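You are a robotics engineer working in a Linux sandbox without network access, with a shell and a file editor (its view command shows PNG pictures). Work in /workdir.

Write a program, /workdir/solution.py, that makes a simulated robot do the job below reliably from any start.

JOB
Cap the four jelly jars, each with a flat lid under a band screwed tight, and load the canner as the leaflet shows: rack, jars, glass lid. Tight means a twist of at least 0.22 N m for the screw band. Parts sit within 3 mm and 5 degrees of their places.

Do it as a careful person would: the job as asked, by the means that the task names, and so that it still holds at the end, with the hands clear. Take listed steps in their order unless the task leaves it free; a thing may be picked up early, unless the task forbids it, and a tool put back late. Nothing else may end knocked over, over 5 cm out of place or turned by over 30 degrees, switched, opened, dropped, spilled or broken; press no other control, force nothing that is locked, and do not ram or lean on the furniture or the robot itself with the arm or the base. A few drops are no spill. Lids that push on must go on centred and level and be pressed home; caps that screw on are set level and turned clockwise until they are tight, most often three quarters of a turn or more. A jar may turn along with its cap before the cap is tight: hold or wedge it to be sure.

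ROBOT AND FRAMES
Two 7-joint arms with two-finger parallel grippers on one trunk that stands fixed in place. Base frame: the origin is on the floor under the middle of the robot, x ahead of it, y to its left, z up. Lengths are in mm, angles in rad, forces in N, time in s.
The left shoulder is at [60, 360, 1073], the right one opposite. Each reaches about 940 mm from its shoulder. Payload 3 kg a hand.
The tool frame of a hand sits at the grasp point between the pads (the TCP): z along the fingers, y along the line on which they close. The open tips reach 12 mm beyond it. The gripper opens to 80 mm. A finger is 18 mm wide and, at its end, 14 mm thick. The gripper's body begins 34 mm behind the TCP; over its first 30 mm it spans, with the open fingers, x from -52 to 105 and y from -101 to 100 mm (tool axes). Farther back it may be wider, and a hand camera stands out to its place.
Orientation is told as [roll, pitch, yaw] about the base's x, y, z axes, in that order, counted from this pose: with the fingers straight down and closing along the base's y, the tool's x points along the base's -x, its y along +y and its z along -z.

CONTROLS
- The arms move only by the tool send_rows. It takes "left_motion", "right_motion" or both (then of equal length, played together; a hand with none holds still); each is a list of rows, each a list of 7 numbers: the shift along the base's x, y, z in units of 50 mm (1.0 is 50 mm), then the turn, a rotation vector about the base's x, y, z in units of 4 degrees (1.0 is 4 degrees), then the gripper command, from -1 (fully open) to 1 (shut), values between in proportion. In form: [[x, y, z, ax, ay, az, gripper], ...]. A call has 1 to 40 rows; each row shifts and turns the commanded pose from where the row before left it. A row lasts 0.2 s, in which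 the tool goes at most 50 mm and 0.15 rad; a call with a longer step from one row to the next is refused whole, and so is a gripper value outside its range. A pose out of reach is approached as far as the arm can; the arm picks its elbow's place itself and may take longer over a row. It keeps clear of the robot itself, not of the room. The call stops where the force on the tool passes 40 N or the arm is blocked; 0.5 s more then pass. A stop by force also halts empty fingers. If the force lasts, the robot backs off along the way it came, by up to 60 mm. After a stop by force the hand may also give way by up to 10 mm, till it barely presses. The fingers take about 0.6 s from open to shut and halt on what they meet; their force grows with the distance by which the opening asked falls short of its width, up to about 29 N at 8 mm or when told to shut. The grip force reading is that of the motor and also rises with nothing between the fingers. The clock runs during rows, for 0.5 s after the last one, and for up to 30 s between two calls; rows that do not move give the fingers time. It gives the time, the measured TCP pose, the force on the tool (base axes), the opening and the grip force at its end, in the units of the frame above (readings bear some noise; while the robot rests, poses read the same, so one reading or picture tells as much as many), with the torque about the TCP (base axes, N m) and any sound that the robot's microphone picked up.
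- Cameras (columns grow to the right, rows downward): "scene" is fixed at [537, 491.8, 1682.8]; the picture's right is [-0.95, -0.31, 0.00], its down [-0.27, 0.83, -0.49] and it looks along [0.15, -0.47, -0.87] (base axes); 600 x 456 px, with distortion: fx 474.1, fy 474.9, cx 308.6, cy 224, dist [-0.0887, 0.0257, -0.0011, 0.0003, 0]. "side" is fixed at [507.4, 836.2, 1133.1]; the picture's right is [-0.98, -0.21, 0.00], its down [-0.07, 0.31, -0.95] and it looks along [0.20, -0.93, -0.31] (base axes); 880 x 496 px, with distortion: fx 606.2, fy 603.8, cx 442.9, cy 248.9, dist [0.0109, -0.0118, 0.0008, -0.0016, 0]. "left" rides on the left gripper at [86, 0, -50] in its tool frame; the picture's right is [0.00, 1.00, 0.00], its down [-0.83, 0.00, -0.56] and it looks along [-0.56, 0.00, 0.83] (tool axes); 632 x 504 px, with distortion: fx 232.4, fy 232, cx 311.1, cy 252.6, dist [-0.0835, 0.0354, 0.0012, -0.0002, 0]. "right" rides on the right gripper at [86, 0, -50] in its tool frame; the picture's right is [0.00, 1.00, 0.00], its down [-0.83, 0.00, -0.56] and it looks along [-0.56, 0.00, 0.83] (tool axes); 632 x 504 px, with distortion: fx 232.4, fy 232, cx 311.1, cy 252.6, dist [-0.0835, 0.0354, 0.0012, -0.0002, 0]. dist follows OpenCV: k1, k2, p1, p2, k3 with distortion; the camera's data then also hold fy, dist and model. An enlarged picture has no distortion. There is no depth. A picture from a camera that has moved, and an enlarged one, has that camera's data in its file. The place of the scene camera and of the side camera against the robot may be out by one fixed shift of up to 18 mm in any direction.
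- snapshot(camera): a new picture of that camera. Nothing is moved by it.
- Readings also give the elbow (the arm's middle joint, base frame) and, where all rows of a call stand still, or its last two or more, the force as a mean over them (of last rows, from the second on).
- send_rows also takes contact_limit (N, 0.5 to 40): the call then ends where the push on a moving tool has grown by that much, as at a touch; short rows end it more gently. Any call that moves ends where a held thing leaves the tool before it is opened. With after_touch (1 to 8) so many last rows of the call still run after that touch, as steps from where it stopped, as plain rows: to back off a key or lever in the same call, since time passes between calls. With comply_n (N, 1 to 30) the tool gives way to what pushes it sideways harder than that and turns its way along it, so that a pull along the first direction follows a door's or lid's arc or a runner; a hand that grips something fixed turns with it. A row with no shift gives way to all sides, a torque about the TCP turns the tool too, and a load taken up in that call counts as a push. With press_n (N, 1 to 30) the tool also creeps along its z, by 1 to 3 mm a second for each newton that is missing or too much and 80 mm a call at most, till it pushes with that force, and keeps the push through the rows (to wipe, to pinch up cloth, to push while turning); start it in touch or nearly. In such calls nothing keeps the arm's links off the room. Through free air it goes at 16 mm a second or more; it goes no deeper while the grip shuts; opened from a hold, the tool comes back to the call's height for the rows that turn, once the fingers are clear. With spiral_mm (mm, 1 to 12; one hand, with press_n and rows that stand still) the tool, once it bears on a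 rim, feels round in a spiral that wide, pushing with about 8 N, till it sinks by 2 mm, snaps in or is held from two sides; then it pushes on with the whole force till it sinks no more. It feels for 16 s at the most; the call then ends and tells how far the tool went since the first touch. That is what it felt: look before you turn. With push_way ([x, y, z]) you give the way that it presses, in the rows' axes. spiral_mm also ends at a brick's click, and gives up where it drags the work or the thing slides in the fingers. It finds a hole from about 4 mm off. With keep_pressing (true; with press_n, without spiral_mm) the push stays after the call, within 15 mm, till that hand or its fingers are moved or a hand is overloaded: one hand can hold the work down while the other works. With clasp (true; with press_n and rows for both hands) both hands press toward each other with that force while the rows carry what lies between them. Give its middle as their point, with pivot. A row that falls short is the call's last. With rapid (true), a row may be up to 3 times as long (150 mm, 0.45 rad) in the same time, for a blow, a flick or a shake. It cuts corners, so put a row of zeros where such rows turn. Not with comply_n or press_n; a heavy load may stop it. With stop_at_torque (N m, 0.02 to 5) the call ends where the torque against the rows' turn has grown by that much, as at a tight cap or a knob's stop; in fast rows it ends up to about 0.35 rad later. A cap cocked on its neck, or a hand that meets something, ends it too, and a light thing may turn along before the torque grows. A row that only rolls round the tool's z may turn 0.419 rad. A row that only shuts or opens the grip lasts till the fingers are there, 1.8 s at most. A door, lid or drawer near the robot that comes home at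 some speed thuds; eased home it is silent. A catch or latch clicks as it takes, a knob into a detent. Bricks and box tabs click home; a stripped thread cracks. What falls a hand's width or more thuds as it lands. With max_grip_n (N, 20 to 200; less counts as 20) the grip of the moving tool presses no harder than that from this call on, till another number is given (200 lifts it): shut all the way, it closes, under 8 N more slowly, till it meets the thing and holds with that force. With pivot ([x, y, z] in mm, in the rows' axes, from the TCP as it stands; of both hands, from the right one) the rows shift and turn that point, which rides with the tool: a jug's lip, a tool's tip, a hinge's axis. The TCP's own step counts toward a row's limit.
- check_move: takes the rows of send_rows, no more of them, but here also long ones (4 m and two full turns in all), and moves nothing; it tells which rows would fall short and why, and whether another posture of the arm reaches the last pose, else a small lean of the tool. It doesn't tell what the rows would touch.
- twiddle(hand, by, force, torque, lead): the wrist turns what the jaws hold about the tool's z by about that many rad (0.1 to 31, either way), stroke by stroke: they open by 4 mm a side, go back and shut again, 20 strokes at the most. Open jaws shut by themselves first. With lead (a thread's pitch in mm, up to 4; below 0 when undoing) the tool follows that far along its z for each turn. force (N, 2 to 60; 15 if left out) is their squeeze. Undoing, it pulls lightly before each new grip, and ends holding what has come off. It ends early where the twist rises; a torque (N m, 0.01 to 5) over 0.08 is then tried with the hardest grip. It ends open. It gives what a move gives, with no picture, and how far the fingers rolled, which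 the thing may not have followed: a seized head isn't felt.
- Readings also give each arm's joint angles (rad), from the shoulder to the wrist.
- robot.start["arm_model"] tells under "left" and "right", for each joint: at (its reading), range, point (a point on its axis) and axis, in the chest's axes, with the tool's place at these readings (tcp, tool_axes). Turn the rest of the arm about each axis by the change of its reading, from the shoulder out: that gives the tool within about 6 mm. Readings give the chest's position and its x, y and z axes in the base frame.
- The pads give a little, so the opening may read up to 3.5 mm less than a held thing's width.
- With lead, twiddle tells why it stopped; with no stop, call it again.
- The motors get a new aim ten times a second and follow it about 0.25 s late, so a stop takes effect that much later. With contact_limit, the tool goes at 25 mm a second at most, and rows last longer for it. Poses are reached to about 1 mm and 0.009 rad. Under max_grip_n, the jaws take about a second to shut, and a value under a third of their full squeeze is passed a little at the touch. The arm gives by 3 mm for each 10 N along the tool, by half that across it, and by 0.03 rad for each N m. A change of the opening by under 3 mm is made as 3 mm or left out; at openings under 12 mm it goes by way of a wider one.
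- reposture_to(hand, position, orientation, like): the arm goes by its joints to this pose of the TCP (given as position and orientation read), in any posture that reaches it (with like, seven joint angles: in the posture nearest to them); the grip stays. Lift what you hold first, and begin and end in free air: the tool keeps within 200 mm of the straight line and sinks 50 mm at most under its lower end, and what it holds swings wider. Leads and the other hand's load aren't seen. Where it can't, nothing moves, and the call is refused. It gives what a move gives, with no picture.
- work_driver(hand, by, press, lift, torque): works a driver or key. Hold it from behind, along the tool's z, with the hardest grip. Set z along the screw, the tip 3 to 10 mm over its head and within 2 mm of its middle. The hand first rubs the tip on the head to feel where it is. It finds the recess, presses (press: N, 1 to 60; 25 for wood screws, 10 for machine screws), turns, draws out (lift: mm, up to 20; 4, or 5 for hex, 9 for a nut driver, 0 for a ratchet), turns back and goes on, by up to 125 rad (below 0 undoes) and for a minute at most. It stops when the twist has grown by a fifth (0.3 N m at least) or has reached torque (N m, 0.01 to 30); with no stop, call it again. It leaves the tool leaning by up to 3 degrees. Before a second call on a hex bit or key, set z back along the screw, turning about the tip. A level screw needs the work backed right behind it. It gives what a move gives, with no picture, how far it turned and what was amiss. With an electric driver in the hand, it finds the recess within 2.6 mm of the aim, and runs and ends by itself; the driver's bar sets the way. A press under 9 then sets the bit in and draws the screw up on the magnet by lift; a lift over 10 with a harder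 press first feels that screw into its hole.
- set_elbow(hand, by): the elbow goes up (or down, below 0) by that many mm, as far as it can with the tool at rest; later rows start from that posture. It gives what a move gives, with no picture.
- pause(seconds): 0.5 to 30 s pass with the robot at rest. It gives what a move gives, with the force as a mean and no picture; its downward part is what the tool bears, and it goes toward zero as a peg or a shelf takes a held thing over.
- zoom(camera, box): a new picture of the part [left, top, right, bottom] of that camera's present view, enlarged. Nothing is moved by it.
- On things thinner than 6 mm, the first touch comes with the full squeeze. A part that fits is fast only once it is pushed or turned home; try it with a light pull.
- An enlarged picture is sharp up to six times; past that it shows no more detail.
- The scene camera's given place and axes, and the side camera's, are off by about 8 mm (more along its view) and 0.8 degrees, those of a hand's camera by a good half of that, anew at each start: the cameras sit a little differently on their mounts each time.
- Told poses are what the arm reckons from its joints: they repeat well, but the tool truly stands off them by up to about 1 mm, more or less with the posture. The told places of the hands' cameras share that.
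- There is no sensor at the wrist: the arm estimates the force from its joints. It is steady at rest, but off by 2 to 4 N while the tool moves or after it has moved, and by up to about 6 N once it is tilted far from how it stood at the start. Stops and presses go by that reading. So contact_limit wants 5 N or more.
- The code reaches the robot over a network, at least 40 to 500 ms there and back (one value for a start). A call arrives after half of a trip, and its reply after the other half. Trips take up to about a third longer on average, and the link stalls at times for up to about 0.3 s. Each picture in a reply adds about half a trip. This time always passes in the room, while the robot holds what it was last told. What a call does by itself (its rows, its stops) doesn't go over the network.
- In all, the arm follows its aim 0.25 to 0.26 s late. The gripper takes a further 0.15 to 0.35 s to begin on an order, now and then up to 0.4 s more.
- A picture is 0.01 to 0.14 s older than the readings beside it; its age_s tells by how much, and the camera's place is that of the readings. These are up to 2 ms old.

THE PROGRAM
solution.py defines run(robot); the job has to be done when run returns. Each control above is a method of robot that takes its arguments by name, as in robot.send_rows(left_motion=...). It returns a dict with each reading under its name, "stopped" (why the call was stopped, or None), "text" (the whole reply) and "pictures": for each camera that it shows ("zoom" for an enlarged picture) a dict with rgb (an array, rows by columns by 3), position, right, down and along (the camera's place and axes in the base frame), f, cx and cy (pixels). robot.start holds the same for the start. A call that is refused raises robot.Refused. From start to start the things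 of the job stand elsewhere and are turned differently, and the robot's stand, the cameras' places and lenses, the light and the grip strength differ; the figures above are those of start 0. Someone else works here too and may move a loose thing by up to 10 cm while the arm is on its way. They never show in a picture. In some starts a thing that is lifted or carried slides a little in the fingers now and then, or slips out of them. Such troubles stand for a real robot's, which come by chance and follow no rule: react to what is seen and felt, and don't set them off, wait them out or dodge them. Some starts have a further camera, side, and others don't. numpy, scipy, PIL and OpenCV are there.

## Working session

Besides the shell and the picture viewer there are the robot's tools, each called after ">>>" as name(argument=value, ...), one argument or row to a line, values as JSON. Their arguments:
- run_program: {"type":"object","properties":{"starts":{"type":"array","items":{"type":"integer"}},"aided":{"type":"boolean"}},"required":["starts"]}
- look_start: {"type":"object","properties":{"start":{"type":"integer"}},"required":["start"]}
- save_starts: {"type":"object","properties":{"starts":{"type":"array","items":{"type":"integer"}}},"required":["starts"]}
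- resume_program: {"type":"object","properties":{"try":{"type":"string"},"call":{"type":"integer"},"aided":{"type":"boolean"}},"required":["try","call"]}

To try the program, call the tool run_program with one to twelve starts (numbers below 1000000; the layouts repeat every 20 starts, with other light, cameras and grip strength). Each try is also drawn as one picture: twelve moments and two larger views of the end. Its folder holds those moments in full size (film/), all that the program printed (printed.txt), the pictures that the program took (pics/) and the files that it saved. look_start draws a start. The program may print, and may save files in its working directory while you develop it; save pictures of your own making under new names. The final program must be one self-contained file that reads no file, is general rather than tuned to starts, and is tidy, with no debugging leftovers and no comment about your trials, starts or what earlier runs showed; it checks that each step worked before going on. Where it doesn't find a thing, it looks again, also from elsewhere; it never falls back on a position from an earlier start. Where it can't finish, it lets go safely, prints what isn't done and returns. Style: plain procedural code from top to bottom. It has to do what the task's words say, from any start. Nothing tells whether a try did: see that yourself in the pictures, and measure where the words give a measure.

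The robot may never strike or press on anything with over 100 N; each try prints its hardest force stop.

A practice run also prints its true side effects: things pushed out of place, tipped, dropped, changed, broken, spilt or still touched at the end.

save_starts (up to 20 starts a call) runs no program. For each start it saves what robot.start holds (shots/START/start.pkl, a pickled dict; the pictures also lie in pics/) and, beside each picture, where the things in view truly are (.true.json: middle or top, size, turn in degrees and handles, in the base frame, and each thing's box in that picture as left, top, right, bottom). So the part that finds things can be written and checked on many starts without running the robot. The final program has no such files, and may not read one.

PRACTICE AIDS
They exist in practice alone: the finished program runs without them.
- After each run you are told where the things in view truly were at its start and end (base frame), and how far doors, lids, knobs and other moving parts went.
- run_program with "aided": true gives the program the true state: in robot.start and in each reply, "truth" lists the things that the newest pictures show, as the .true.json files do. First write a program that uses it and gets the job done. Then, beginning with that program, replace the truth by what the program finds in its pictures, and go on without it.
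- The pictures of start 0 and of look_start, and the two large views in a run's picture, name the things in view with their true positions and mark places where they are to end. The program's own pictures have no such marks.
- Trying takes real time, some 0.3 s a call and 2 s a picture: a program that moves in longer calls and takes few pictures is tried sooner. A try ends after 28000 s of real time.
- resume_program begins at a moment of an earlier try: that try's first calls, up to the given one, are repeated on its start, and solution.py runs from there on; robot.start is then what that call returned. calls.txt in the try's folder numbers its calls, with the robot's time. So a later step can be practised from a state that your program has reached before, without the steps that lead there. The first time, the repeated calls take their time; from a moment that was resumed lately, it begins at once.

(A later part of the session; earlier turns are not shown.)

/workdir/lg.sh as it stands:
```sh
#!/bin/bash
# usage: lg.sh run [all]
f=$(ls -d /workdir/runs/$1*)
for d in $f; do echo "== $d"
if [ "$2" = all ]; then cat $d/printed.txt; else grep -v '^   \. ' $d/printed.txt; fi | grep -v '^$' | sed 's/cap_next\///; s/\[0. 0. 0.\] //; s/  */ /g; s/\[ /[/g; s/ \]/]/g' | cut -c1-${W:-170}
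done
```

```bash
cd /workdir && for s in 10 11 12 13 14 15; do echo "== $s"; grep -n -i "setback\|SLID\|Done" runs/022_start$s/printed.txt | grep -v "unslid.*[0-9]\] $" | cut -c1-150; done; ls runs/022_start10
```

```text
== 10
37:FIT 43 lay_lid/put/has_slid lid [609.35 170.75 850.11] [ 0.1 -1.3 -0.5] d[-0.2  0.6  0. ] s0.87/60 | [610.0, 170.0] 850.0 y-92.0 t0
38:HELD unslid 0.85 fit 0.87 d[0.  0.6 0. ] 
77:FIT 81 lay_band/put/has_slid band [610.3  170.84 859.51] [ 0.   0.  -0.1] d[-0.1  0.4  1.6] s0.87/138 | [611.0, 171.0] 858.0 y-92.0 t0
121:Setback: the left arm was stopped on its way.
150:FIT 152 bring_nearer/put/has_slid capped [607.52 169.64 851.97] [ 0.  -0.1  0.1] d[-0.9  0.5  0.6] s0.90/154 | [608.0, 169.0] 851.0 y79.0 t0
151:HELD unslid 0.88 fit 0.90 d[-0.6  0.   0. ] 
194:FIT 194 tighten/has_slid capped [648.64 250.45 991.1 ] [146.7  -0.4  -0.2] d[-0.4  0.8  0.8] s0.82/154 | [649.0, 250.0] 990.0 y26.0 t0
195:HELD unslid 0.82 fit 0.82 d[0. 0. 0.] 
214:FIT 213 tighten/put_back/put/has_slid capped [609.   168.7  851.98] [140.4  -0.   -0.4] d[0.2 0.3 0.6] s0.89/154 | [610.0, 168.0] 851.0 y21.0 t1
215:HELD unslid 0.89 fit 0.89 d[ 0.6 -0.6  0. ] 
238:FIT 235 lay_lid/put/has_slid lid [689.16 167.62 850.87] [-0.  -1.2 -0.4] d[0.1 0.1 0.2] s0.91/60 | [689.0, 167.0] 851.0 y-92.0 t0
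278:FIT 273 lay_band/put/has_slid band [689.58 168.98 858.85] [ 0.   0.1 -0.1] d[-0.3  0.7  1.4] s0.90/138 | [690.0, 169.0] 858.0 y-92.0 t0
323:FIT 316 tighten/has_slid capped [649.99 249.42 990.82] [146.4  -0.1  -0.1] d[-0.2  0.6  0.6] s0.84/154 | [651.0, 249.0] 990.0 y-147.0 t0
324:HELD unslid 0.87 fit 0.84 d[0. 0. 0.] 
352:FIT 344 tighten/put_back/put/has_slid capped [689.62 167.74 852.74] [132.2  -0.1  -0.1] d[-0.3  0.5  0.5] s0.92/154 | [690.0, 167.0] 852.0 y-145.0
353:HELD unslid 0.92 fit 0.92 d[0. 0. 0.] 
376:FIT 366 lay_lid/put/has_slid lid [769.24 165.84 851.19] [ 0.2 -1.5 -0.4] d[0.1 0.8 0.4] s0.90/60 | [769.0, 166.0] 851.0 y-91.0 t0
377:HELD unslid 0.76 fit 0.90 d[ 0.6 -0.6  0. ] SLID
381:FIT 370 lay_lid/put/has_slid lid [769.78 165.22 850.33] [ 0.2 -0.2  0.3] d[ 0.5 -0.2 -0. ] s0.90/60 | [770.0, 165.0] 851.0 y-91.0 t1
382:HELD unslid 0.90 fit 0.90 d[0.6 0.  0. ] 
421:FIT 408 lay_band/put/has_slid band [768.63 166.94 860.11] [0.1 0.  0.2] d[-0.7  1.2  1.7] s0.78/138 | [769.0, 167.0] 859.0 y-85.0 t0
466:FIT 451 tighten/has_slid capped [648.55 250.42 990.46] [106.3  -0.3  -0. ] d[-0.8  0.9 -0.1] s0.86/156 | [649.0, 250.0] 990.0 y180.0 t0
467:HELD unslid 0.82 fit 0.86 d[-1.2  1.2  0. ] 
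486:FIT 470 tighten/put_back/put/has_slid capped [769.47 166.4  852.17] [96.3 -0.8 -0.6] d[-0.   0.3  0.2] s0.89/156 | [770.0, 166.0] 852.0 y175.0 t1
487:HELD unslid 0.81 fit 0.89 d[0. 0. 0.] 
508:FIT 490 bring_nearer/put/has_slid jar [773.42 328.99 850.62] [-0.2  0.  -0.2] d[-0.1 -1.   1.6] s0.62/167 | [773.0, 330.0] 850.0 y-92.0 t0
532:FIT 512 lay_lid/put/has_slid lid [772.11 329.31 850.54] [-0.  -0.6 -1.1] d[-1.3  0.9  0.6] s0.66/60 | [773.0, 329.0] 850.0 y-92.0 t0
533:HELD unslid 0.60 fit 0.66 d[0.6 0.6 0. ] 
572:FIT 550 lay_band/put/has_slid band [771.53 329.58 858.88] [-0.1 -0.2 -0.3] d[-0.9  0.8  1.2] s0.68/138 | [772.0, 329.0] 858.0 y-92.0 t0
617:FIT 593 tighten/has_slid capped [650.48 251.46 990.88] [130.6  -0.    0.3] d[-0.3  0.2  1.2] s0.85/156 | [651.0, 251.0] 990.0 y-163.0 t0
639:FIT 614 tighten/put_back/put/has_slid capped [771.57 329.25 852.1 ] [116.3   0.1   0.1] d[-0.4  0.2  0.2] s0.84/156 | [772.0, 329.0] 851.0 y-168.0
640:HELD unslid 0.83 fit 0.84 d[-0.6  0.   0. ] 
676:FIT 654 place_rack/put/has_slid rack [736.51 -24.54 869.05] [-6.1  0.6 -0.5] d[ 0.1 -0.8  0.8] s0.57/212 | [737.0, -25.0] 952.0 y-96.0 t0
708:FIT 684 load_jar/put/has_slid capped [770.79 -69.22 929.56] [-15.9   0.1   0.2] d[-0.8 -0.2  0.4] s0.83/156 | [772.0, -69.0] 931.0 y6.0 t0
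709:HELD unslid 0.82 fit 0.83 d[-0.6 -0.6  0. ] 
737:FIT 711 load_jar/put/has_slid capped [779.37   9.59 929.81] [-200.3    0.3   -0.1] d[ 0.3 -0.1  1.6] s0.85/154 | [779.0, 10.0] 929.0 y-8.0 t0
765:FIT 737 load_jar/put/has_slid capped [691.89 -61.31 930.5 ] [-0.  -0.2 -0.2] d[ 0.5 -0.1  0.9] s0.84/156 | [692.0, -61.0] 930.0 y175.0 t0
793:FIT 763 load_jar/put/has_slid capped [700.17  19.47 929.72] [72.2 -0.2 -0.1] d[-0.4  0.6  1. ] s0.84/156 | [701.0, 19.0] 929.0 y-73.0 t0
824:FIT 792 place_glass/put/has_slid glass [735.73 -24.39 874.24] [ 0.1 -0.   0.4] d[-0.3 -1.2 -1.2] s0.57/170 | [736.0, -24.0] 910.0 y-87.0 t0
835:Done: the jars are capped and the canner is loaded.
== 11
37:FIT 43 lay_lid/put/has_slid lid [622.72 180.43 850.47] [-0.1 -1.1 -0.5] d[-0.2  0.2  0.3] s0.86/60 | [623.0, 180.0] 851.0 y-88.0 t0
38:HELD unslid 0.83 fit 0.86 d[0. 0. 0.] 
77:FIT 81 lay_band/put/has_slid band [623.77 180.31 859.71] [0.3 0.5 0.3] d[0.4 0.3 1.6] s0.90/137 | [624.0, 180.0] 859.0 y-87.0 t0
122:FIT 124 tighten/has_slid capped [650.18 250.14 991.1 ] [146.6  -0.    0.4] d[ 0.8 -0.5  0.3] s0.84/154 | [650.0, 249.0] 991.0 y-142.0 t0
123:HELD unslid 0.82 fit 0.84 d[ 1.2 -0.6  0. ] 
140:FIT 141 tighten/put_back/put/has_slid capped [625.27 175.68 852.83] [140.4   0.2   0.4] d[ 0.7 -0.4  0.4] s0.88/154 | [625.0, 175.0] 852.0 y-148.0
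141:HELD unslid 0.85 fit 0.88 d[ 0.6 -0.6  0. ] 
164:FIT 163 lay_lid/put/has_slid lid [703.53 183.1  850.06] [-0.  -0.8 -0.4] d[0.1 0.7 0.3] s0.89/60 | [703.0, 182.0] 850.0 y-88.0 t0
165:HELD unslid 0.83 fit 0.89 d[0.  0.6 0. ] 
204:FIT 201 lay_band/put/has_slid band [704.1  184.47 858.75] [ 0.  -0.   0.1] d[-0.   0.7  1. ] s0.86/138 | [704.0, 183.0] 858.0 y-88.0 t0
249:FIT 244 tighten/has_slid capped [650.43 248.68 990.03] [154.6  -0.2  -0. ] d[ 0.2 -0.4  0.8] s0.80/156 | [651.0, 248.0] 989.0 y-134.0 t0
250:HELD unslid 0.81 fit 0.80 d[ 0.6 -1.2  0. ] 
268:FIT 262 tighten/put_back/put/has_slid capped [705.52 183.01 853.45] [148.4  -0.1   0.1] d[ 1.1 -0.9  0.7] s0.88/156 | [705.0, 182.0] 853.0 y-138.0
292:FIT 284 lay_lid/put/has_slid lid [783.9  186.33 850.74] [ 0.1 -1.1 -0.4] d[ 0.7 -0.   0.1] s0.79/60 | [783.0, 186.0] 851.0 y-88.0 t0
293:HELD unslid 0.74 fit 0.79 d[0.6 0.  0. ] 
332:FIT 322 lay_band/put/has_slid band [783.59 186.86 859.21] [0.  0.4 0. ] d[-0.6  0.8  1.2] s0.80/137 | [784.0, 186.0] 859.0 y-88.0 t0
376:Setback: the left arm was stopped on its way.
412:FIT 396 bring_nearer/put/has_slid capped [776.69 351.97 852.72] [0.  0.4 0.1] d[-0.1  0.3  1.3] s0.89/156 | [777.0, 351.0] 852.0 y65.0 t0
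456:FIT 438 tighten/has_slid capped [649.96 249.9  990.47] [130.6   0.2  -0. ] d[0.2 0.4 0.5] s0.80/156 | [650.0, 249.0] 990.0 y-6.0 t0
457:HELD unslid 0.80 fit 0.80 d[0.6 0.  0. ] 
475:FIT 456 tighten/put_back/put/has_slid capped [777.18 352.25 852.6 ] [124.4  -0.4  -0.1] d[ 0.5 -0.1  0.4] s0.89/156 | [777.0, 351.0] 853.0 y-11.0 
476:HELD unslid 0.86 fit 0.89 d[ 0.6 -0.6  0. ] 
497:FIT 476 bring_nearer/put/has_slid jar [812.57 186.41 849.94] [ 0.  -0.3 -0.1] d[ 0.2 -0.6  0.8] s0.60/167 | [812.0, 186.0] 850.0 y-88.0 t1
521:FIT 498 lay_lid/put/has_slid lid [813.23 179.5  850.37] [-0.2  0.  -1.9] d[-0.2 -0.   0.4] s0.78/60 | [813.0, 179.0] 851.0 y-88.0 t0
561:FIT 536 lay_band/put/has_slid band [814.25 179.58 858.56] [-0.  -0.2 -0.2] d[ 0.5 -0.7  1.1] s0.88/138 | [814.0, 179.0] 858.0 y-88.0 t0
605:FIT 579 tighten/has_slid capped [650.79 249.93 991.1 ] [142.6   0.    0.1] d[ 0.5 -0.2  0.6] s0.80/156 | [651.0, 249.0] 991.0 y-146.0 t0
606:HELD unslid 0.80 fit 0.80 d[ 1.2 -0.6  0. ] 
623:FIT 596 tighten/put_back/put/has_slid capped [815.8  180.7  852.01] [136.3   0.1  -0. ] d[ 0.6 -0.3  0.7] s0.85/156 | [816.0, 180.0] 852.0 y-153.0
624:HELD unslid 0.81 fit 0.85 d[ 1.2 -0.6  0. ] 
660:FIT 636 place_rack/put/has_slid rack [705.28 -19.89 868.99] [-2.1  0.1 -0.1] d[-0.  -0.5  1.1] s0.56/212 | [705.0, -20.0] 951.0 y-92.0 t0
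692:FIT 666 load_jar/put/has_slid capped [744.19 -61.33 928.69] [-0.1 -0.2 -0.1] d[-0.3  0.2  0.6] s0.86/156 | [743.0, -61.0] 930.0 y-149.0 t0
693:HELD unslid 0.81 fit 0.86 d[0. 0. 0.] 
721:FIT 693 load_jar/put/has_slid capped [748.13  20.06 929.35] [-16.   -0.   -0.1] d[ 0.1 -0.1  0.8] s0.89/154 | [748.0, 20.0] 929.0 y-168.0 t0
722:HELD unslid 0.86 fit 0.89 d[0.6 0.6 0. ] 
749:FIT 719 load_jar/put/has_slid capped [663.2  -57.16 929.86] [0.1 0.1 0.2] d[-0.2 -0.8  0.9] s0.89/156 | [663.0, -58.0] 929.0 y-11.0 t0
777:FIT 745 load_jar/put/has_slid capped [667.77  23.19 929.52] [-88.2   0.1   0.1] d[0.1 0.2 0.2] s0.84/156 | [668.0, 22.0] 929.0 y134.0 t0
778:HELD unslid 0.83 fit 0.84 d[0. 0. 0.] 
808:FIT 774 place_glass/put/has_slid glass [705.51 -19.78 874.81] [-0.   0.5  0.3] d[ 0.3 -0.4  0.5] s0.70/170 | [705.0, -20.0] 910.0 y-90.0 t0
809:HELD unslid 0.67 fit 0.70 d[0. 0. 0.] 
819:Done: the jars are capped and the canner is loaded.
== 12
37:FIT 43 lay_lid/put/has_slid lid [617.95 198.65 850.63] [-0.2 -1.  -0.7] d[ 0.8 -0.4  0.4] s0.86/60 | [618.0, 198.0] 851.0 y-96.0 t0
38:HELD unslid 0.83 fit 0.86 d[ 1.2 -1.2  0. ] 
77:FIT 81 lay_band/put/has_slid band [615.28 199.36 859.9 ] [-0.2  0.   0.2] d[-0.3  0.2  1.4] s0.84/138 | [615.0, 199.0] 859.0 y-96.0 t0
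122:FIT 124 tighten/has_slid capped [650.17 250.2  990.99] [146.7   0.4   0.7] d[-0.5  1.   0. ] s0.80/154 | [650.0, 250.0] 991.0 y-151.0 t0
123:HELD unslid 0.76 fit 0.80 d[-0.6  1.2  0. ] 
139:FIT 140 tighten/put_back/put/has_slid capped [614.45 199.73 852.02] [144.5   0.4   0.3] d[-0.6  0.9  0.1] s0.89/154 | [615.0, 199.0] 852.0 y-153.0
140:HELD unslid 0.87 fit 0.89 d[-0.6  0.6  0. ] 
163:FIT 162 lay_lid/put/has_slid lid [696.42 192.63 850.73] [-0.  -0.8 -0.6] d[-0.3  0.1  0.2] s0.92/60 | [696.0, 193.0] 851.0 y-95.0 t0
164:HELD unslid 0.89 fit 0.92 d[0. 0. 0.] 
203:FIT 200 lay_band/put/has_slid band [696.12 192.49 858.68] [-0.2  0.6  0. ] d[-0.1  0.1  0.7] s0.85/138 | [696.0, 192.0] 859.0 y-96.0 t0
204:HELD unslid 0.80 fit 0.85 d[ 0.  -0.6  0. ] 
248:FIT 243 tighten/has_slid capped [648.85 250.88 990.67] [142.7  -0.1   0.5] d[-0.7  1.2  0.4] s0.79/156 | [649.0, 250.0] 990.0 y-154.0 t0
249:HELD unslid 0.79 fit 0.79 d[-0.6  0.6  0. ] 
265:FIT 259 tighten/put_back/put/has_slid capped [695.13 194.99 852.11] [140.7  -0.2   0.3] d[-0.7  0.9 -0. ] s0.85/156 | [695.0, 195.0] 852.0 y-156.0
266:HELD unslid 0.84 fit 0.85 d[-0.6  1.2  0. ] 
289:FIT 281 lay_lid/put/has_slid lid [776.65 183.69 850.74] [-0.1 -1.3 -0.1] d[ 0.1 -0.6 -0.2] s0.83/60 | [777.0, 184.0] 851.0 y-95.0 t0
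290:HELD unslid 0.81 fit 0.83 d[ 0.  -0.6  0. ] 
329:FIT 319 lay_band/put/has_slid band [777.17 185.35 859.13] [-0.   0.   0.2] d[-0.  -0.1  0.7] s0.89/137 | [777.0, 186.0] 859.0 y-96.0 t0
374:FIT 362 tighten/has_slid capped [650.17 251.43 990.86] [142.6  -0.1   0.4] d[-0.9  1.1  0. ] s0.79/156 | [650.0, 251.0] 991.0 y-154.0 t0
375:HELD unslid 0.75 fit 0.79 d[-1.2  1.2  0. ] 
391:FIT 378 tighten/put_back/put/has_slid capped [775.95 186.86 852.2 ] [140.5   0.2   0.3] d[-0.9  1.2  0.3] s0.84/156 | [776.0, 186.0] 852.0 y-156.0
392:HELD unslid 0.83 fit 0.84 d[-0.6  1.2  0. ] 
413:FIT 398 bring_nearer/put/has_slid jar [790.52 349.93 849.06] [ 0.   0.2 -0.3] d[-0.2 -0.1  0.8] s0.57/168 | [791.0, 350.0] 849.0 y-95.0 t0
437:FIT 420 lay_lid/put/has_slid lid [789.29 353.83 850.02] [-0.2 -1.  -1.3] d[ 0.4 -0.1 -0.3] s0.70/60 | [790.0, 353.0] 850.0 y-95.0 t0
438:HELD unslid 0.62 fit 0.70 d[0. 0. 0.] 
477:FIT 458 lay_band/put/has_slid band [788.86 353.6  858.73] [-0.1  0.6 -0. ] d[0.2 0.1 0.7] s0.67/138 | [789.0, 353.0] 858.0 y-95.0 t1
478:HELD unslid 0.62 fit 0.67 d[ 1.2 -1.2  0. ] 
522:FIT 501 tighten/has_slid capped [648.86 250.49 989.6 ] [130.4   0.1   0.4] d[-0.9  0.7  0.1] s0.79/156 | [649.0, 250.0] 989.0 y-165.0 t0
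523:HELD unslid 0.77 fit 0.79 d[-1.2  0.6  0. ] 
548:FIT 526 tighten/put_back/put/has_slid capped [791.27 355.05 851.84] [112.3  -0.1   0.4] d[-0.5  1.1 -0.5] s0.84/156 | [791.0, 355.0] 852.0 y-172.0
549:HELD unslid 0.77 fit 0.84 d[-0.6  1.2  0. ] 
585:FIT 566 place_rack/put/has_slid rack [674.1   31.68 869.4 ] [-2.3  0.2  0.2] d[0.3 0.2 1.2] s0.62/212 | [675.0, 31.0] 951.0 y-93.0 t0
586:HELD unslid 0.61 fit 0.62 d[1.2 0.  0. ] 
618:FIT 597 load_jar/put/has_slid capped [713.09  -9.81 928.3 ] [-32.    0.2   0.8] d[-0.5  0.4  0.2] s0.85/156 | [713.0, -10.0] 928.0 y156.0 t0
619:HELD unslid 0.78 fit 0.85 d[-0.6  0.6  0. ] 
644:Setback: the capped did not come along.
684:FIT 662 load_jar/put/has_slid capped [715.79  69.98 927.96] [12.1 -0.7  0. ] d[-0.8  0.3  0.1] s0.86/156 | [716.0, 69.0] 928.0 y-143.0 t1
685:HELD unslid 0.83 fit 0.86 d[-0.6  0.6  0. ] 
712:FIT 688 load_jar/put/has_slid capped [632.84  -6.24 928.53] [-0.   0.1  0.2] d[-0.4  0.7 -0.1] s0.91/154 | [633.0, -7.0] 929.0 y-156.0 t0
713:HELD unslid 0.92 fit 0.91 d[-0.6  0.6  0. ] 
740:FIT 714 load_jar/put/has_slid capped [636.94  73.87 929.2 ] [-100.3   -0.3    0.6] d[-0.3  0.6  0.3] s0.85/156 | [637.0, 73.0] 929.0 y107.0 t0
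741:HELD unslid 0.79 fit 0.85 d[0. 0. 0.] 
771:FIT 743 place_glass/put/has_slid glass [674.6   31.51 875.32] [ 0.2 -0.5  0.2] d[0.3 0.4 0. ] s0.67/170 | [675.0, 31.0] 910.0 y-89.0 t0
772:HELD unslid 0.64 fit 0.67 d[0. 0. 0.] 
782:Done: the jars are capped and the canner is loaded.
== 13
37:FIT 43 lay_lid/put/has_slid lid [624.06 166.52 850.42] [-0.  -0.9 -1.1] d[0.1 0.3 0.1] s0.89/60 | [623.0, 167.0] 851.0 y-88.0 t0
77:FIT 81 lay_band/put/has_slid band [626.02 166.84 858.3 ] [-0.1  0.3  0.1] d[0.4 0.1 1. ] s0.84/138 | [625.0, 167.0] 858.0 y-88.0 t0
122:FIT 124 tighten/has_slid capped [651.   250.13 990.49] [146.7   0.1   0. ] d[0.5 0.  0.2] s0.83/154 | [650.0, 250.0] 990.0 y-143.0 t0
123:HELD unslid 0.82 fit 0.83 d[0.6 0.  0. ] 
140:FIT 141 tighten/put_back/put/has_slid capped [626.57 166.5  850.98] [140.4   0.2  -0.3] d[ 0.5 -0.3  0.3] s0.90/154 | [626.0, 167.0] 851.0 y-149.0
141:HELD unslid 0.90 fit 0.90 d[ 0.6 -0.6  0. ] 
164:FIT 163 lay_lid/put/has_slid lid [704.83 169.15 849.96] [ 0.  -0.6 -0.6] d[ 0.4 -0.1 -0.3] s0.91/60 | [704.0, 169.0] 851.0 y-88.0 t0
165:HELD unslid 0.91 fit 0.91 d[0.6 0.  0. ] 
204:FIT 201 lay_band/put/has_slid band [706.43 170.01 859.08] [-0.2 -0.1  0.2] d[-0.1  0.5  1. ] s0.85/138 | [706.0, 170.0] 859.0 y-88.0 t0
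249:FIT 244 tighten/has_slid capped [649.56 250.26 990.96] [146.5  -0.    0.3] d[ 0.5 -0.2  0. ] s0.82/154 | [649.0, 250.0] 991.0 y-142.0 t0
250:HELD unslid 0.80 fit 0.82 d[ 0.  -0.6  0. ] 
266:FIT 260 tighten/put_back/put/has_slid capped [706.54 169.43 851.48] [144.3   0.3  -0.4] d[ 0.4 -0.   0.6] s0.91/154 | [706.0, 170.0] 852.0 y-144.0
267:HELD unslid 0.87 fit 0.91 d[ 0.6 -0.6  0. ] 
288:FIT 280 bring_nearer/put/has_slid jar [783.99 170.58 849.13] [-0.   0.4  0.1] d[ 0.5 -0.7  0.1] s0.67/168 | [783.0, 171.0] 849.0 y-88.0 t0
289:HELD unslid 0.64 fit 0.67 d[ 0.6 -0.6  0. ] 
312:FIT 302 lay_lid/put/has_slid lid [785.86 171.43 850.51] [-0.  -1.1 -0.8] d[ 0.6  0.2 -0.2] s0.89/60 | [785.0, 172.0] 851.0 y-88.0 t0
313:HELD unslid 0.87 fit 0.89 d[0.6 0.6 0. ] 
352:FIT 340 lay_band/put/has_slid band [786.68 171.22 859.15] [0.1 0.1 0.5] d[0.  0.3 1.1] s0.78/138 | [786.0, 171.0] 859.0 y-88.0 t0
397:FIT 383 tighten/has_slid capped [650.87 249.73 990.08] [94.7 -0.1  0.5] d[0.2 0.1 0.2] s0.86/156 | [650.0, 250.0] 990.0 y165.0 t0
398:HELD unslid 0.84 fit 0.86 d[0.6 0.  0. ] 
414:FIT 399 tighten/put_back/put/has_slid capped [785.94 170.27 852.26] [92.2  0.2  0.1] d[0.5 0.3 0.4] s0.87/156 | [785.0, 170.0] 852.0 y163.0 t0
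415:HELD unslid 0.86 fit 0.87 d[0.6 0.  0. ] 
436:FIT 419 bring_nearer/put/has_slid jar [777.89 336.97 849.82] [ 0.   0.2 -0.7] d[-0.6 -1.   0.2] s0.64/168 | [778.0, 338.0] 850.0 y-88.0 t0
437:HELD unslid 0.61 fit 0.64 d[-0.6 -1.2  0. ] 
460:FIT 441 lay_lid/put/has_slid lid [777.93 337.08 849.79] [ 0.  -0.1 -1.2] d[-0.3  0.   0.3] s0.61/60 | [778.0, 337.0] 850.0 y-88.0 t0
461:HELD unslid 0.57 fit 0.61 d[0.6 0.  0. ] 
500:FIT 479 lay_band/put/has_slid band [778.7  336.64 858.43] [ 0.1  0.  -0. ] d[ 0.2 -0.7  0.8] s0.82/138 | [778.0, 337.0] 859.0 y-88.0 t0
501:HELD unslid 0.79 fit 0.82 d[-0.6 -1.2  0. ] 
505:Setback: the band did not come to rest at its place.
539:FIT 513 centre_lid/put_back/put/has_slid band [858.23 340.02 803.03] [ 4.  -2.9  2.9] d[ 0.7 -0.2  0.8] s0.78/138 | [857.0, 340.0] 806.0 y-84.0 t5
540:HELD unslid 0.52 fit 0.78 d[0.6 0.  0. ] SLID
544:FIT 517 centre_lid/put_back/put/has_slid band [858.61 339.32 803.18] [4.1 0.5 0.7] d[ 0.4 -1.1  0.2] s0.78/138 | [858.0, 340.0] 803.0 y-84.0 t1
545:HELD unslid 0.78 fit 0.78 d[ 0.  -1.2  0. ] 
583:FIT 554 lay_band/put/has_slid band [779.26 337.2  859.36] [-0.1  0.  -0.2] d[-0.1  0.2  1.1] s0.65/138 | [779.0, 337.0] 859.0 y-84.0 t0
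628:FIT 597 tighten/has_slid capped [650.41 250.77 990.37] [130.5   0.3   0.5] d[0.1 0.3 0.1] s0.84/156 | [650.0, 251.0] 991.0 y-154.0 t0
629:HELD unslid 0.81 fit 0.84 d[0. 0. 0.] 
645:FIT 613 tighten/put_back/put/has_slid capped [779.1  335.71 851.65] [128.3   0.5   0.3] d[0.5 0.1 0.3] s0.84/156 | [778.0, 336.0] 852.0 y-156.0 t0
646:HELD unslid 0.82 fit 0.84 d[0.6 0.  0. ] 
682:FIT 653 place_rack/put/has_slid rack [772.84 -20.08 869.08] [ 3.8 -0.1 -0.1] d[-0.5  0.2  1.2] s0.62/212 | [773.0, -20.0] 952.0 y-86.0 t0
714:FIT 683 load_jar/put/has_slid capped [817.3  -58.17 928.82] [212.4   0.1  -0.5] d[ 1.2 -1.4  0.5] s0.91/156 | [818.0, -58.0] 930.0 y63.0 t0
715:HELD unslid 0.91 fit 0.91 d[ 1.2 -1.2  0. ] 
743:FIT 710 load_jar/put/has_slid capped [813.05  23.04 928.79] [172.5   0.1  -0. ] d[0.3 0.1 0.5] s0.74/156 | [813.0, 23.0] 928.0 y-25.0 t0
744:HELD unslid 0.67 fit 0.74 d[0.6 0.6 0. ] 
771:FIT 736 load_jar/put/has_slid capped [737.99 -63.97 929.27] [48.1  0.5  0.1] d[ 0.1 -1.   0.1] s0.82/156 | [738.0, -63.0] 929.0 y-108.0 t0
772:HELD unslid 0.82 fit 0.82 d[ 0.  -1.2  0. ] 
799:FIT 762 load_jar/put/has_slid capped [731.6   16.8  928.92] [-16.1  -0.3  -0.5] d[-0.6 -0.4  0.7] s0.79/156 | [732.0, 17.0] 929.0 y-160.0 t0
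800:HELD unslid 0.74 fit 0.79 d[-1.2  0.   0. ] 
830:FIT 791 place_glass/put/has_slid glass [773.01 -21.13 874.87] [ 8.1 -0.1 -0.3] d[-0.  -0.5 -0.4] s0.67/170 | [773.0, -20.0] 910.0 y-82.0 t0
831:HELD unslid 0.64 fit 0.67 d[ 0.  -1.2  0. ] 
841:Done: the jars are capped and the canner is loaded.
== 14
37:FIT 43 lay_lid/put/has_slid lid [609.33 203.98 851.25] [-0.2 -1.  -0.5] d[-0.3  0.3  0.9] s0.85/60 | [610.0, 204.0] 851.0 y-93.0 t0
77:FIT 81 lay_band/put/has_slid band [609.79 203.7  859.21] [ 0.  0. -0.] d[-0.1  0.1  1.3] s0.82/138 | [610.0, 204.0] 858.0 y-93.0 t0
121:FIT 124 tighten/has_slid capped [650.04 250.68 990.57] [142.9  -0.1   0.2] d[-0.7  0.4  0.3] s0.83/156 | [651.0, 250.0] 990.0 y-152.0 t0
122:HELD unslid 0.85 fit 0.83 d[-0.6  0.   0. ] 
137:FIT 139 tighten/put_back/put/has_slid capped [610.34 207.2  853.36] [140.4   0.1   0. ] d[-0.3  0.4  0.2] s0.84/156 | [610.0, 207.0] 853.0 y-154.0
138:HELD unslid 0.84 fit 0.84 d[0. 0. 0.] 
161:FIT 161 lay_lid/put/has_slid lid [689.98 199.96 851.73] [ 0.  -1.1 -0.4] d[-0.1  0.2  1.1] s0.90/60 | [690.0, 200.0] 851.0 y-93.0 t0
201:FIT 199 lay_band/put/has_slid band [688.86 199.58 859.15] [-0.2 -0.   0. ] d[-0.6  0.3  1.2] s0.82/138 | [689.0, 199.0] 858.0 y-93.0 t0
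245:FIT 242 tighten/has_slid capped [649.97 250.59 991.22] [142.5   0.    0.4] d[-0.5  0.3  0.1] s0.85/156 | [650.0, 250.0] 990.0 y-153.0 t0
246:HELD unslid 0.85 fit 0.85 d[-0.6  0.   0. ] 
261:FIT 257 tighten/put_back/put/has_slid capped [686.83 195.28 853.18] [140.5   0.    0.5] d[-0.5  0.3  0.4] s0.86/156 | [687.0, 195.0] 852.0 y-154.0
262:HELD unslid 0.85 fit 0.86 d[0. 0. 0.] 
285:FIT 279 lay_lid/put/has_slid lid [769.52 196.74 852.37] [-0.2 -1.2  0. ] d[-0.2  0.   1.1] s0.85/60 | [770.0, 197.0] 852.0 y-93.0 t0
317:Setback: the band has moved.
369:FIT 359 lay_band/put/has_slid band [769.21 195.9  859.45] [0.  0.6 0.3] d[-0.6  1.1  1. ] s0.80/138 | [769.0, 196.0] 859.0 y-90.0 t1
370:HELD unslid 0.74 fit 0.80 d[0. 0. 0.] 
414:FIT 402 tighten/has_slid capped [649.9  250.43 990.79] [142.8  -0.4   0.2] d[-0.2  0.2  0.2] s0.84/156 | [650.0, 250.0] 990.0 y-149.0 t0
415:HELD unslid 0.84 fit 0.84 d[0. 0. 0.] 
431:FIT 418 tighten/put_back/put/has_slid capped [768.46 194.63 853.16] [140.5  -0.4   0.5] d[-0.2  0.3  0.3] s0.86/156 | [769.0, 194.0] 853.0 y-151.0
432:HELD unslid 0.84 fit 0.86 d[0. 0. 0.] 
453:FIT 438 bring_nearer/put/has_slid jar [777.   358.93 849.1 ] [ 0.2  0.4 -0. ] d[-0.  -0.6  0.7] s0.62/168 | [777.0, 359.0] 849.0 y-92.0 t0
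454:HELD unslid 0.60 fit 0.62 d[-0.6 -0.6  0. ] 
477:FIT 460 lay_lid/put/has_slid lid [777.65 359.32 851.37] [-0.3 -0.3 -1.6] d[ 0.1 -0.2  0.8] s0.65/60 | [778.0, 359.0] 851.0 y-94.0 t0
517:FIT 498 lay_band/put/has_slid band [776.53 360.19 859.88] [-0.   0.2 -0.1] d[-0.3  0.1  1.9] s0.66/138 | [777.0, 360.0] 859.0 y-93.0 t0
562:FIT 541 tighten/has_slid capped [649.15 249.62 990.21] [130.5   0.2   0. ] d[-0.5  0.3  0.4] s0.84/156 | [649.0, 249.0] 989.0 y-164.0 t0
563:HELD unslid 0.85 fit 0.84 d[-0.6  0.   0. ] 
578:FIT 556 tighten/put_back/put/has_slid capped [779.11 359.05 852.24] [128.5   0.   -0.1] d[-0.7  0.5  0.7] s0.84/156 | [779.0, 359.0] 852.0 y-166.0
579:HELD unslid 0.81 fit 0.84 d[0. 0. 0.] 
615:FIT 596 place_rack/put/has_slid rack [728.36 -27.51 870.96] [-2.1 -0.1 -0.3] d[-0.7 -0.8  1.4] s0.60/212 | [730.0, -27.0] 951.0 y-92.0 t0
647:FIT 626 load_jar/put/has_slid capped [766.05 -69.41 931.08] [-0.1  0.1 -0.3] d[-1.1  0.2  0.6] s0.87/154 | [767.0, -70.0] 929.0 y-155.0 t0
648:HELD unslid 0.85 fit 0.87 d[-0.6  0.   0. ] 
676:FIT 653 load_jar/put/has_slid capped [770.17  12.19 928.44] [-0.1 -0.6 -0.2] d[-0.4  0.4  0.7] s0.86/156 | [771.0, 12.0] 928.0 y-167.0 t1
704:FIT 679 load_jar/put/has_slid capped [686.82 -64.33 929.31] [-8.2 -0.6 -0. ] d[-0.   0.8  0.7] s0.91/156 | [687.0, -64.0] 929.0 y-160.0 t0
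705:HELD unslid 0.89 fit 0.91 d[0.6 1.2 0. ] 
732:FIT 705 load_jar/put/has_slid capped [690.84  16.17 929.85] [-92.2  -0.1   0.2] d[ 0.1 -0.2  0.6] s0.84/154 | [691.0, 16.0] 929.0 y113.0 t0
733:HELD unslid 0.82 fit 0.84 d[ 0.6 -0.6  0. ] 
763:FIT 734 place_glass/put/has_slid glass [729.08 -27.62 876.3 ] [0.  0.5 0.1] d[-0.3 -0.3  0.2] s0.68/170 | [730.0, -27.0] 909.0 y-90.0 t1
764:HELD unslid 0.64 fit 0.68 d[0. 0. 0.] 
774:Done: the jars are capped and the canner is loaded.
== 15
37:FIT 43 lay_lid/put/has_slid lid [609.54 166.53 850.7 ] [-0.  -0.5 -1.3] d[-0.6  0.1  0.4] s0.90/60 | [610.0, 166.0] 851.0 y-92.0 t1
38:HELD unslid 0.84 fit 0.90 d[0. 0. 0.] 
77:FIT 81 lay_band/put/has_slid band [609.05 166.23 859.07] [-0.  -0.  -0.2] d[-0.3  0.4  1.1] s0.89/137 | [609.0, 166.0] 858.0 y-92.0 t0
122:FIT 124 tighten/has_slid capped [648.09 250.82 991.34] [146.7   0.    0. ] d[-1.1  1.1  0.7] s0.86/154 | [649.0, 250.0] 990.0 y-146.0 t0
123:HELD unslid 0.85 fit 0.86 d[-0.6  0.6  0. ] 
140:FIT 141 tighten/put_back/put/has_slid capped [608.5  167.87 852.66] [140.6  -0.4  -0.6] d[-1.1  0.8  0.6] s0.91/154 | [609.0, 167.0] 852.0 y-151.0
141:HELD unslid 0.88 fit 0.91 d[-0.6  0.   0. ] 
164:FIT 163 lay_lid/put/has_slid lid [689.22 165.1  851.21] [-0.1 -0.9 -1. ] d[-0.6  0.4  1.1] s0.88/60 | [690.0, 164.0] 851.0 y-92.0 t0
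204:FIT 201 lay_band/put/has_slid band [688.71 165.67 859.43] [ 0.   0.1 -0.2] d[-0.7  0.3  1.8] s0.91/138 | [689.0, 165.0] 859.0 y-92.0 t0
249:FIT 244 tighten/has_slid capped [649.44 250.66 991.47] [146.5   0.2   0.2] d[-0.8  0.7  0.2] s0.87/154 | [650.0, 250.0] 991.0 y-146.0 t0
250:HELD unslid 0.86 fit 0.87 d[-0.6  0.6  0. ] 
266:FIT 260 tighten/put_back/put/has_slid capped [687.92 165.74 853.33] [144.4   0.1   0.1] d[-0.7  0.7  0.9] s0.89/154 | [688.0, 165.0] 852.0 y-148.0
267:HELD unslid 0.88 fit 0.89 d[0. 0. 0.] 
290:FIT 282 lay_lid/put/has_slid lid [769.37 162.32 850.48] [-0.  -1.4 -0.4] d[-0.2  0.1  0.2] s0.92/60 | [770.0, 162.0] 850.0 y-91.0 t0
330:FIT 320 lay_band/put/has_slid band [769.91 163.17 859.15] [-0.2 -0.1 -0.7] d[0.  0.1 1.1] s0.89/138 | [770.0, 163.0] 859.0 y-92.0 t1
375:FIT 363 tighten/has_slid capped [650.21 249.76 991.02] [98.5  0.4  0. ] d[-0.8  0.5  0.5] s0.87/154 | [651.0, 249.0] 990.0 y165.0 t0
376:HELD unslid 0.86 fit 0.87 d[-0.6  0.   0. ] 
392:FIT 379 tighten/put_back/put/has_slid capped [769.19 165.09 853.06] [96.4  0.1  0.3] d[-0.9  0.7  0.5] s0.86/154 | [770.0, 165.0] 853.0 y163.0 t0
393:HELD unslid 0.83 fit 0.86 d[-0.6  0.6  0. ] 
414:FIT 399 bring_nearer/put/has_slid jar [774.48 328.38 849.1 ] [ 0.1 -0.3 -0.6] d[-0.   0.2  0.8] s0.59/168 | [775.0, 328.0] 849.0 y-91.0 t0
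438:FIT 421 lay_lid/put/has_slid lid [773.14 321.48 850.19] [-0.   0.2 -1.8] d[-0.7  0.1  0.6] s0.73/60 | [774.0, 321.0] 851.0 y-92.0 t1
478:FIT 459 lay_band/put/has_slid band [774.34 322.72 859.07] [-0.1  0.  -0.1] d[-0.2  0.6  0.7] s0.84/138 | [775.0, 322.0] 858.0 y-92.0 t0
479:HELD unslid 0.82 fit 0.84 d[-0.6  0.6  0. ] 
522:FIT 502 tighten/has_slid capped [648.71 251.42 990.66] [130.5  -0.1  -0.1] d[-0.5  0.7  0.7] s0.86/156 | [649.0, 251.0] 990.0 y-163.0 t0
523:HELD unslid 0.84 fit 0.86 d[0. 0. 0.] 
545:FIT 524 tighten/put_back/put/has_slid capped [772.51 322.84 852.34] [120.4  -0.3  -0.3] d[-0.8  0.3  0.6] s0.84/156 | [773.0, 322.0] 852.0 y-164.0
546:HELD unslid 0.81 fit 0.84 d[-0.6 -0.6  0. ] 
582:FIT 564 place_rack/put/has_slid rack [745.68 -25.43 868.95] [-0.4  0.  -0.2] d[-0.7 -0.2  1.2] s0.62/212 | [747.0, -25.0] 951.0 y-91.0 t0
614:FIT 594 load_jar/put/has_slid capped [785.04 -65.38 929.59] [-0.  -0.1  0.1] d[-0.9  0.2  0.8] s0.85/156 | [786.0, -66.0] 930.0 y-151.0 t0
642:Setback: the left arm was stopped on its way.
681:FIT 660 load_jar/put/has_slid capped [786.33  13.94 929.21] [ 0.1  0.3 -0.5] d[0.1 0.3 1. ] s0.89/154 | [786.0, 14.0] 929.0 y163.0 t0
709:FIT 686 load_jar/put/has_slid capped [705.22 -65.18 929.52] [ 4.1  0.1 -0.4] d[-0.3  0.5  0.4] s0.84/154 | [705.0, -66.0] 929.0 y-166.0 t0
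710:HELD unslid 0.83 fit 0.84 d[-0.6  0.6  0. ] 
737:FIT 712 load_jar/put/has_slid capped [707.6   14.26 929.71] [-80.1   0.3  -0.1] d[0.3 0.1 0.8] s0.80/156 | [708.0, 14.0] 929.0 y132.0 t0
738:HELD unslid 0.77 fit 0.80 d[0.  0.6 0. ] 
768:FIT 741 place_glass/put/has_slid glass [745.96 -26.24 875.16] [-0.1 -0.   0. ] d[-0.5 -0.3  0.2] s0.60/170 | [747.0, -26.0] 909.0 y-90.0 t0
769:HELD unslid 0.57 fit 0.60 d[0. 0. 0.] 
779:Done: the jars are capped and the canner is loaded.
calls.txt
film
film.png
log.pkl
pics
printed.txt
solution.py
```

```bash
cd /workdir && p(){ echo "== $1"; W=260 ./lg.sh 022_start$1 all | sed -n "$2,$3p" | cut -c1-260; }; p 10 116 126; p 11 372 380; p 12 641 648; p 15 638 646
```

```text
== 10
 . 117 t238 tighten/pick/take_hold/lower l [610.2 168.7 828.9] e[-0.4 -0.6 -0.2] y2.820 l0.000 w62.9 g0.1 F[-0.5, -0.2, 1.4] M-0.13
 . 118 t239 tighten/pick/take_hold/lower l [611. 169.2 821.4] e[0.4 -0.1 0.3] y2.829 l0.000 w62.9 g0.0 F[0.0, 0.7, 2.2] M-0.17
 . 119 t241 tighten/pick/take_hold/lower l [610.8 169.2 816.8] e[0.2 -0.1 -0.3] y2.829 l0.000 w62.9 g0.1 F[-0.8, -0.1, 2.0] M0.12
 . 120 t243 tighten/pick/take_hold/shut/set_opening l [610.8 169.3 817.] y2.824 l0.000 w54.7 g35.2 F[-0.2, -0.1, 2.1] M-0.03
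 . 121 t244 tighten/pick l [610.6 169.6 831.7] e[-0.1 0.3 -0.3] y2.824 l0.000 w54.7 g35.2 F[-0.2, 0.9, -1.0] M-0.21
 . 122 t246 tighten/travel l [610.5 169.9 928.9] e[-0.1 0.5 0.2] y2.824 l-0.004 w44.9 g0.0 F[-0.2, 0.1, 0.8] M-0.17 NOTE stopped in row 6 (left hand): the held thing left the tool; the commanded pose is now the measured one
Setback: the left arm was stopped on its way.
 . 123 t247 recover/set_opening l [610.5 169.4 929.2] y2.824 l-0.004 w0.0 g27.1 F[0.4, 0.4, 1.6] M-0.28
 . 124 t249 recover/set_opening l [610.5 169.4 929.2] y2.824 l-0.004 w6.1 g0.0 F[0.4, 0.5, 1.5] M-0.31
 . 125 t250 recover/travel l [610.4 169.4 929.2] e[-0.1 -0.5 0.3] y2.824 l-0.004 w6.1 g0.0 F[0.4, 0.5, 1.6] M-0.29
 . 126 t251 recover/set_opening r [519.8 -349.6 1020.1] y-0.002 l0.000 w79.9 g0.1 F[-0.8, -1.0, 0.6] M0.01
== 11
 . 359 t611 tighten/pick/take_hold/lower l [786.6 185.9 821.] e[-0.4 -0. 0.] y2.891 l0.000 w63.4 g0.1 F[-1.4, 1.6, 0.7] M-0.1
 . 360 t612 tighten/pick/take_hold/lower l [787.5 185.7 817.8] e[0.5 -0.2 0.8] y2.901 l0.000 w63.4 g0.0 F[-0.5, 0.2, 0.3] M-0.12
 . 361 t614 tighten/pick/take_hold/shut/set_opening l [787.3 185.6 817.9] y2.901 l-0.004 w54.5 g42.0 F[-1.2, 0.3, 0.5] M-0.18
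 . 362 t616 tighten/pick l [787.5 185.4 832.6] e[0.3 -0.4 0.3] y2.899 l-0.005 w54.5 g42.1 F[-1.2, 1.7, -2.6] M-0.23
 . 363 t617 tighten/travel l [787.4 185.4 897.4] e[0. -0.2 -32.1] y2.899 l-0.007 w0.0 g29.4 F[-0.5, -0.3, 0.1] M-0.09 NOTE stopped in row 4 (left hand): the held thing left the tool; the commanded pose is now the measured one
Setback: the left arm was stopped on its way.
 . 364 t618 recover/set_opening l [787.6 185.5 897.5] y2.899 l-0.007 w0.0 g30.2 F[-0.2, 0.0, 0.2] M-0.11
 . 365 t619 recover/set_opening l [787.6 185.5 897.5] y2.899 l-0.007 w6.0 g0.1 F[-0.3, 0.0, 0.2] M-0.1
 . 366 t620 recover/travel l [787.6 185.5 897.5] e[0.2 0.1 0.1] y2.899 l-0.007 w6.0 g0.0 F[-0.3, 0.0, 0.1] M-0.11
== 12
 . 617 t1046 load_jar/pick/take_hold/lower l [775.7 186.6 821.2] e[0.5 -0.3 0.1] y-2.058 l-0.000 w64.2 g0.1 F[-0.6, -1.4, 0.0] M0.04
 . 618 t1047 load_jar/pick/take_hold/lower l [775.9 186.5 817.2] e[0.7 -0.4 0.1] y-2.058 l-0.000 w64.2 g0.1 F[-0.7, -0.7, 0.4] M0.02
 . 619 t1049 load_jar/pick/take_hold/shut/set_opening l [775.9 186.6 817.2] y-2.058 l-0.000 w54.6 g35.4 F[-0.8, -0.8, 0.5] M0.03
 . 620 t1050 load_jar/pick l [775.5 186.6 832.2] e[-0. -0.1 0.1] y-2.060 l-0.000 w44.5 g0.0 F[0.0, -1.1, -0.1] M-0.08 NOTE stopped in row 4 (left hand): the held thing left the tool; the commanded pose is now the measured one
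Setback: the capped did not come along.
 . 621 t1051 recover/set_opening l [775.6 186.6 832.2] y-2.060 l-0.000 w0.0 g27.1 F[0.0, -1.1, 0.0] M-0.08
 . 622 t1052 recover/set_opening l [775.6 186.6 832.2] y-2.060 l-0.000 w6.0 g0.1 F[-0.1, -1.1, 0.0] M-0.08
 . 623 t1054 recover/travel l [775.3 185.9 878.1] e[-0.2 -0.7 0.1] y-2.060 l-0.000 w6.0 g0.0 F[0.4, -1.2, -0.8] M-0.04
== 15
 . 615 t1063 load_jar/pick/take_hold/lower l [772.8 322.8 825.8] e[-0.3 0.3 -0.1] y1.232 l-0.105 w64.0 g0.0 F[-0.7, 0.1, 1.7] M0.07
 . 616 t1064 load_jar/pick/take_hold/lower l [773.3 321.7 821.8] e[0.2 -0.8 -0.1] y1.224 l-0.105 w64.0 g0.0 F[-0.9, -0.7, 1.1] M0.1
 . 617 t1066 load_jar/pick/take_hold/shut/set_opening l [773.3 321.8 822.] y1.222 l-0.105 w54.1 g41.7 F[-0.7, -0.4, 0.7] M0.06
 . 618 t1067 load_jar/pick l [772.7 321.8 836.7] e[-0.5 -0.3 -0.2] y1.223 l-0.105 w54.1 g41.6 F[-1.1, -0.4, -5.2] M-0.1
 . 619 t1069 load_jar/put/travel l [772.8 322.5 933.3] e[-0.2 0.5 -0.8] y1.223 l-0.105 w0.0 g31.9 F[-0.5, 0.1, 0.8] M-0.03 NOTE stopped in row 6 (left hand): the held thing left the tool; the commanded pose is now the measured one
Setback: the left arm was stopped on its way.
 . 620 t1070 recover/set_opening l [773.2 322.4 933.4] y1.222 l-0.105 w0.0 g31.6 F[-0.2, 0.2, 1.1] M-0.03
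 . 621 t1071 recover/set_opening l [773.2 322.4 933.4] y1.222 l-0.105 w6.0 g0.0 F[-0.2, 0.2, 1.1] M-0.03
 . 622 t1072 recover/travel l [773.2 322.4 933.4] e[0.4 -0.1 0.1] y1.222 l-0.105 w6.0 g0.2 F[-0.1, 0.2, 1.2] M-0.03
```

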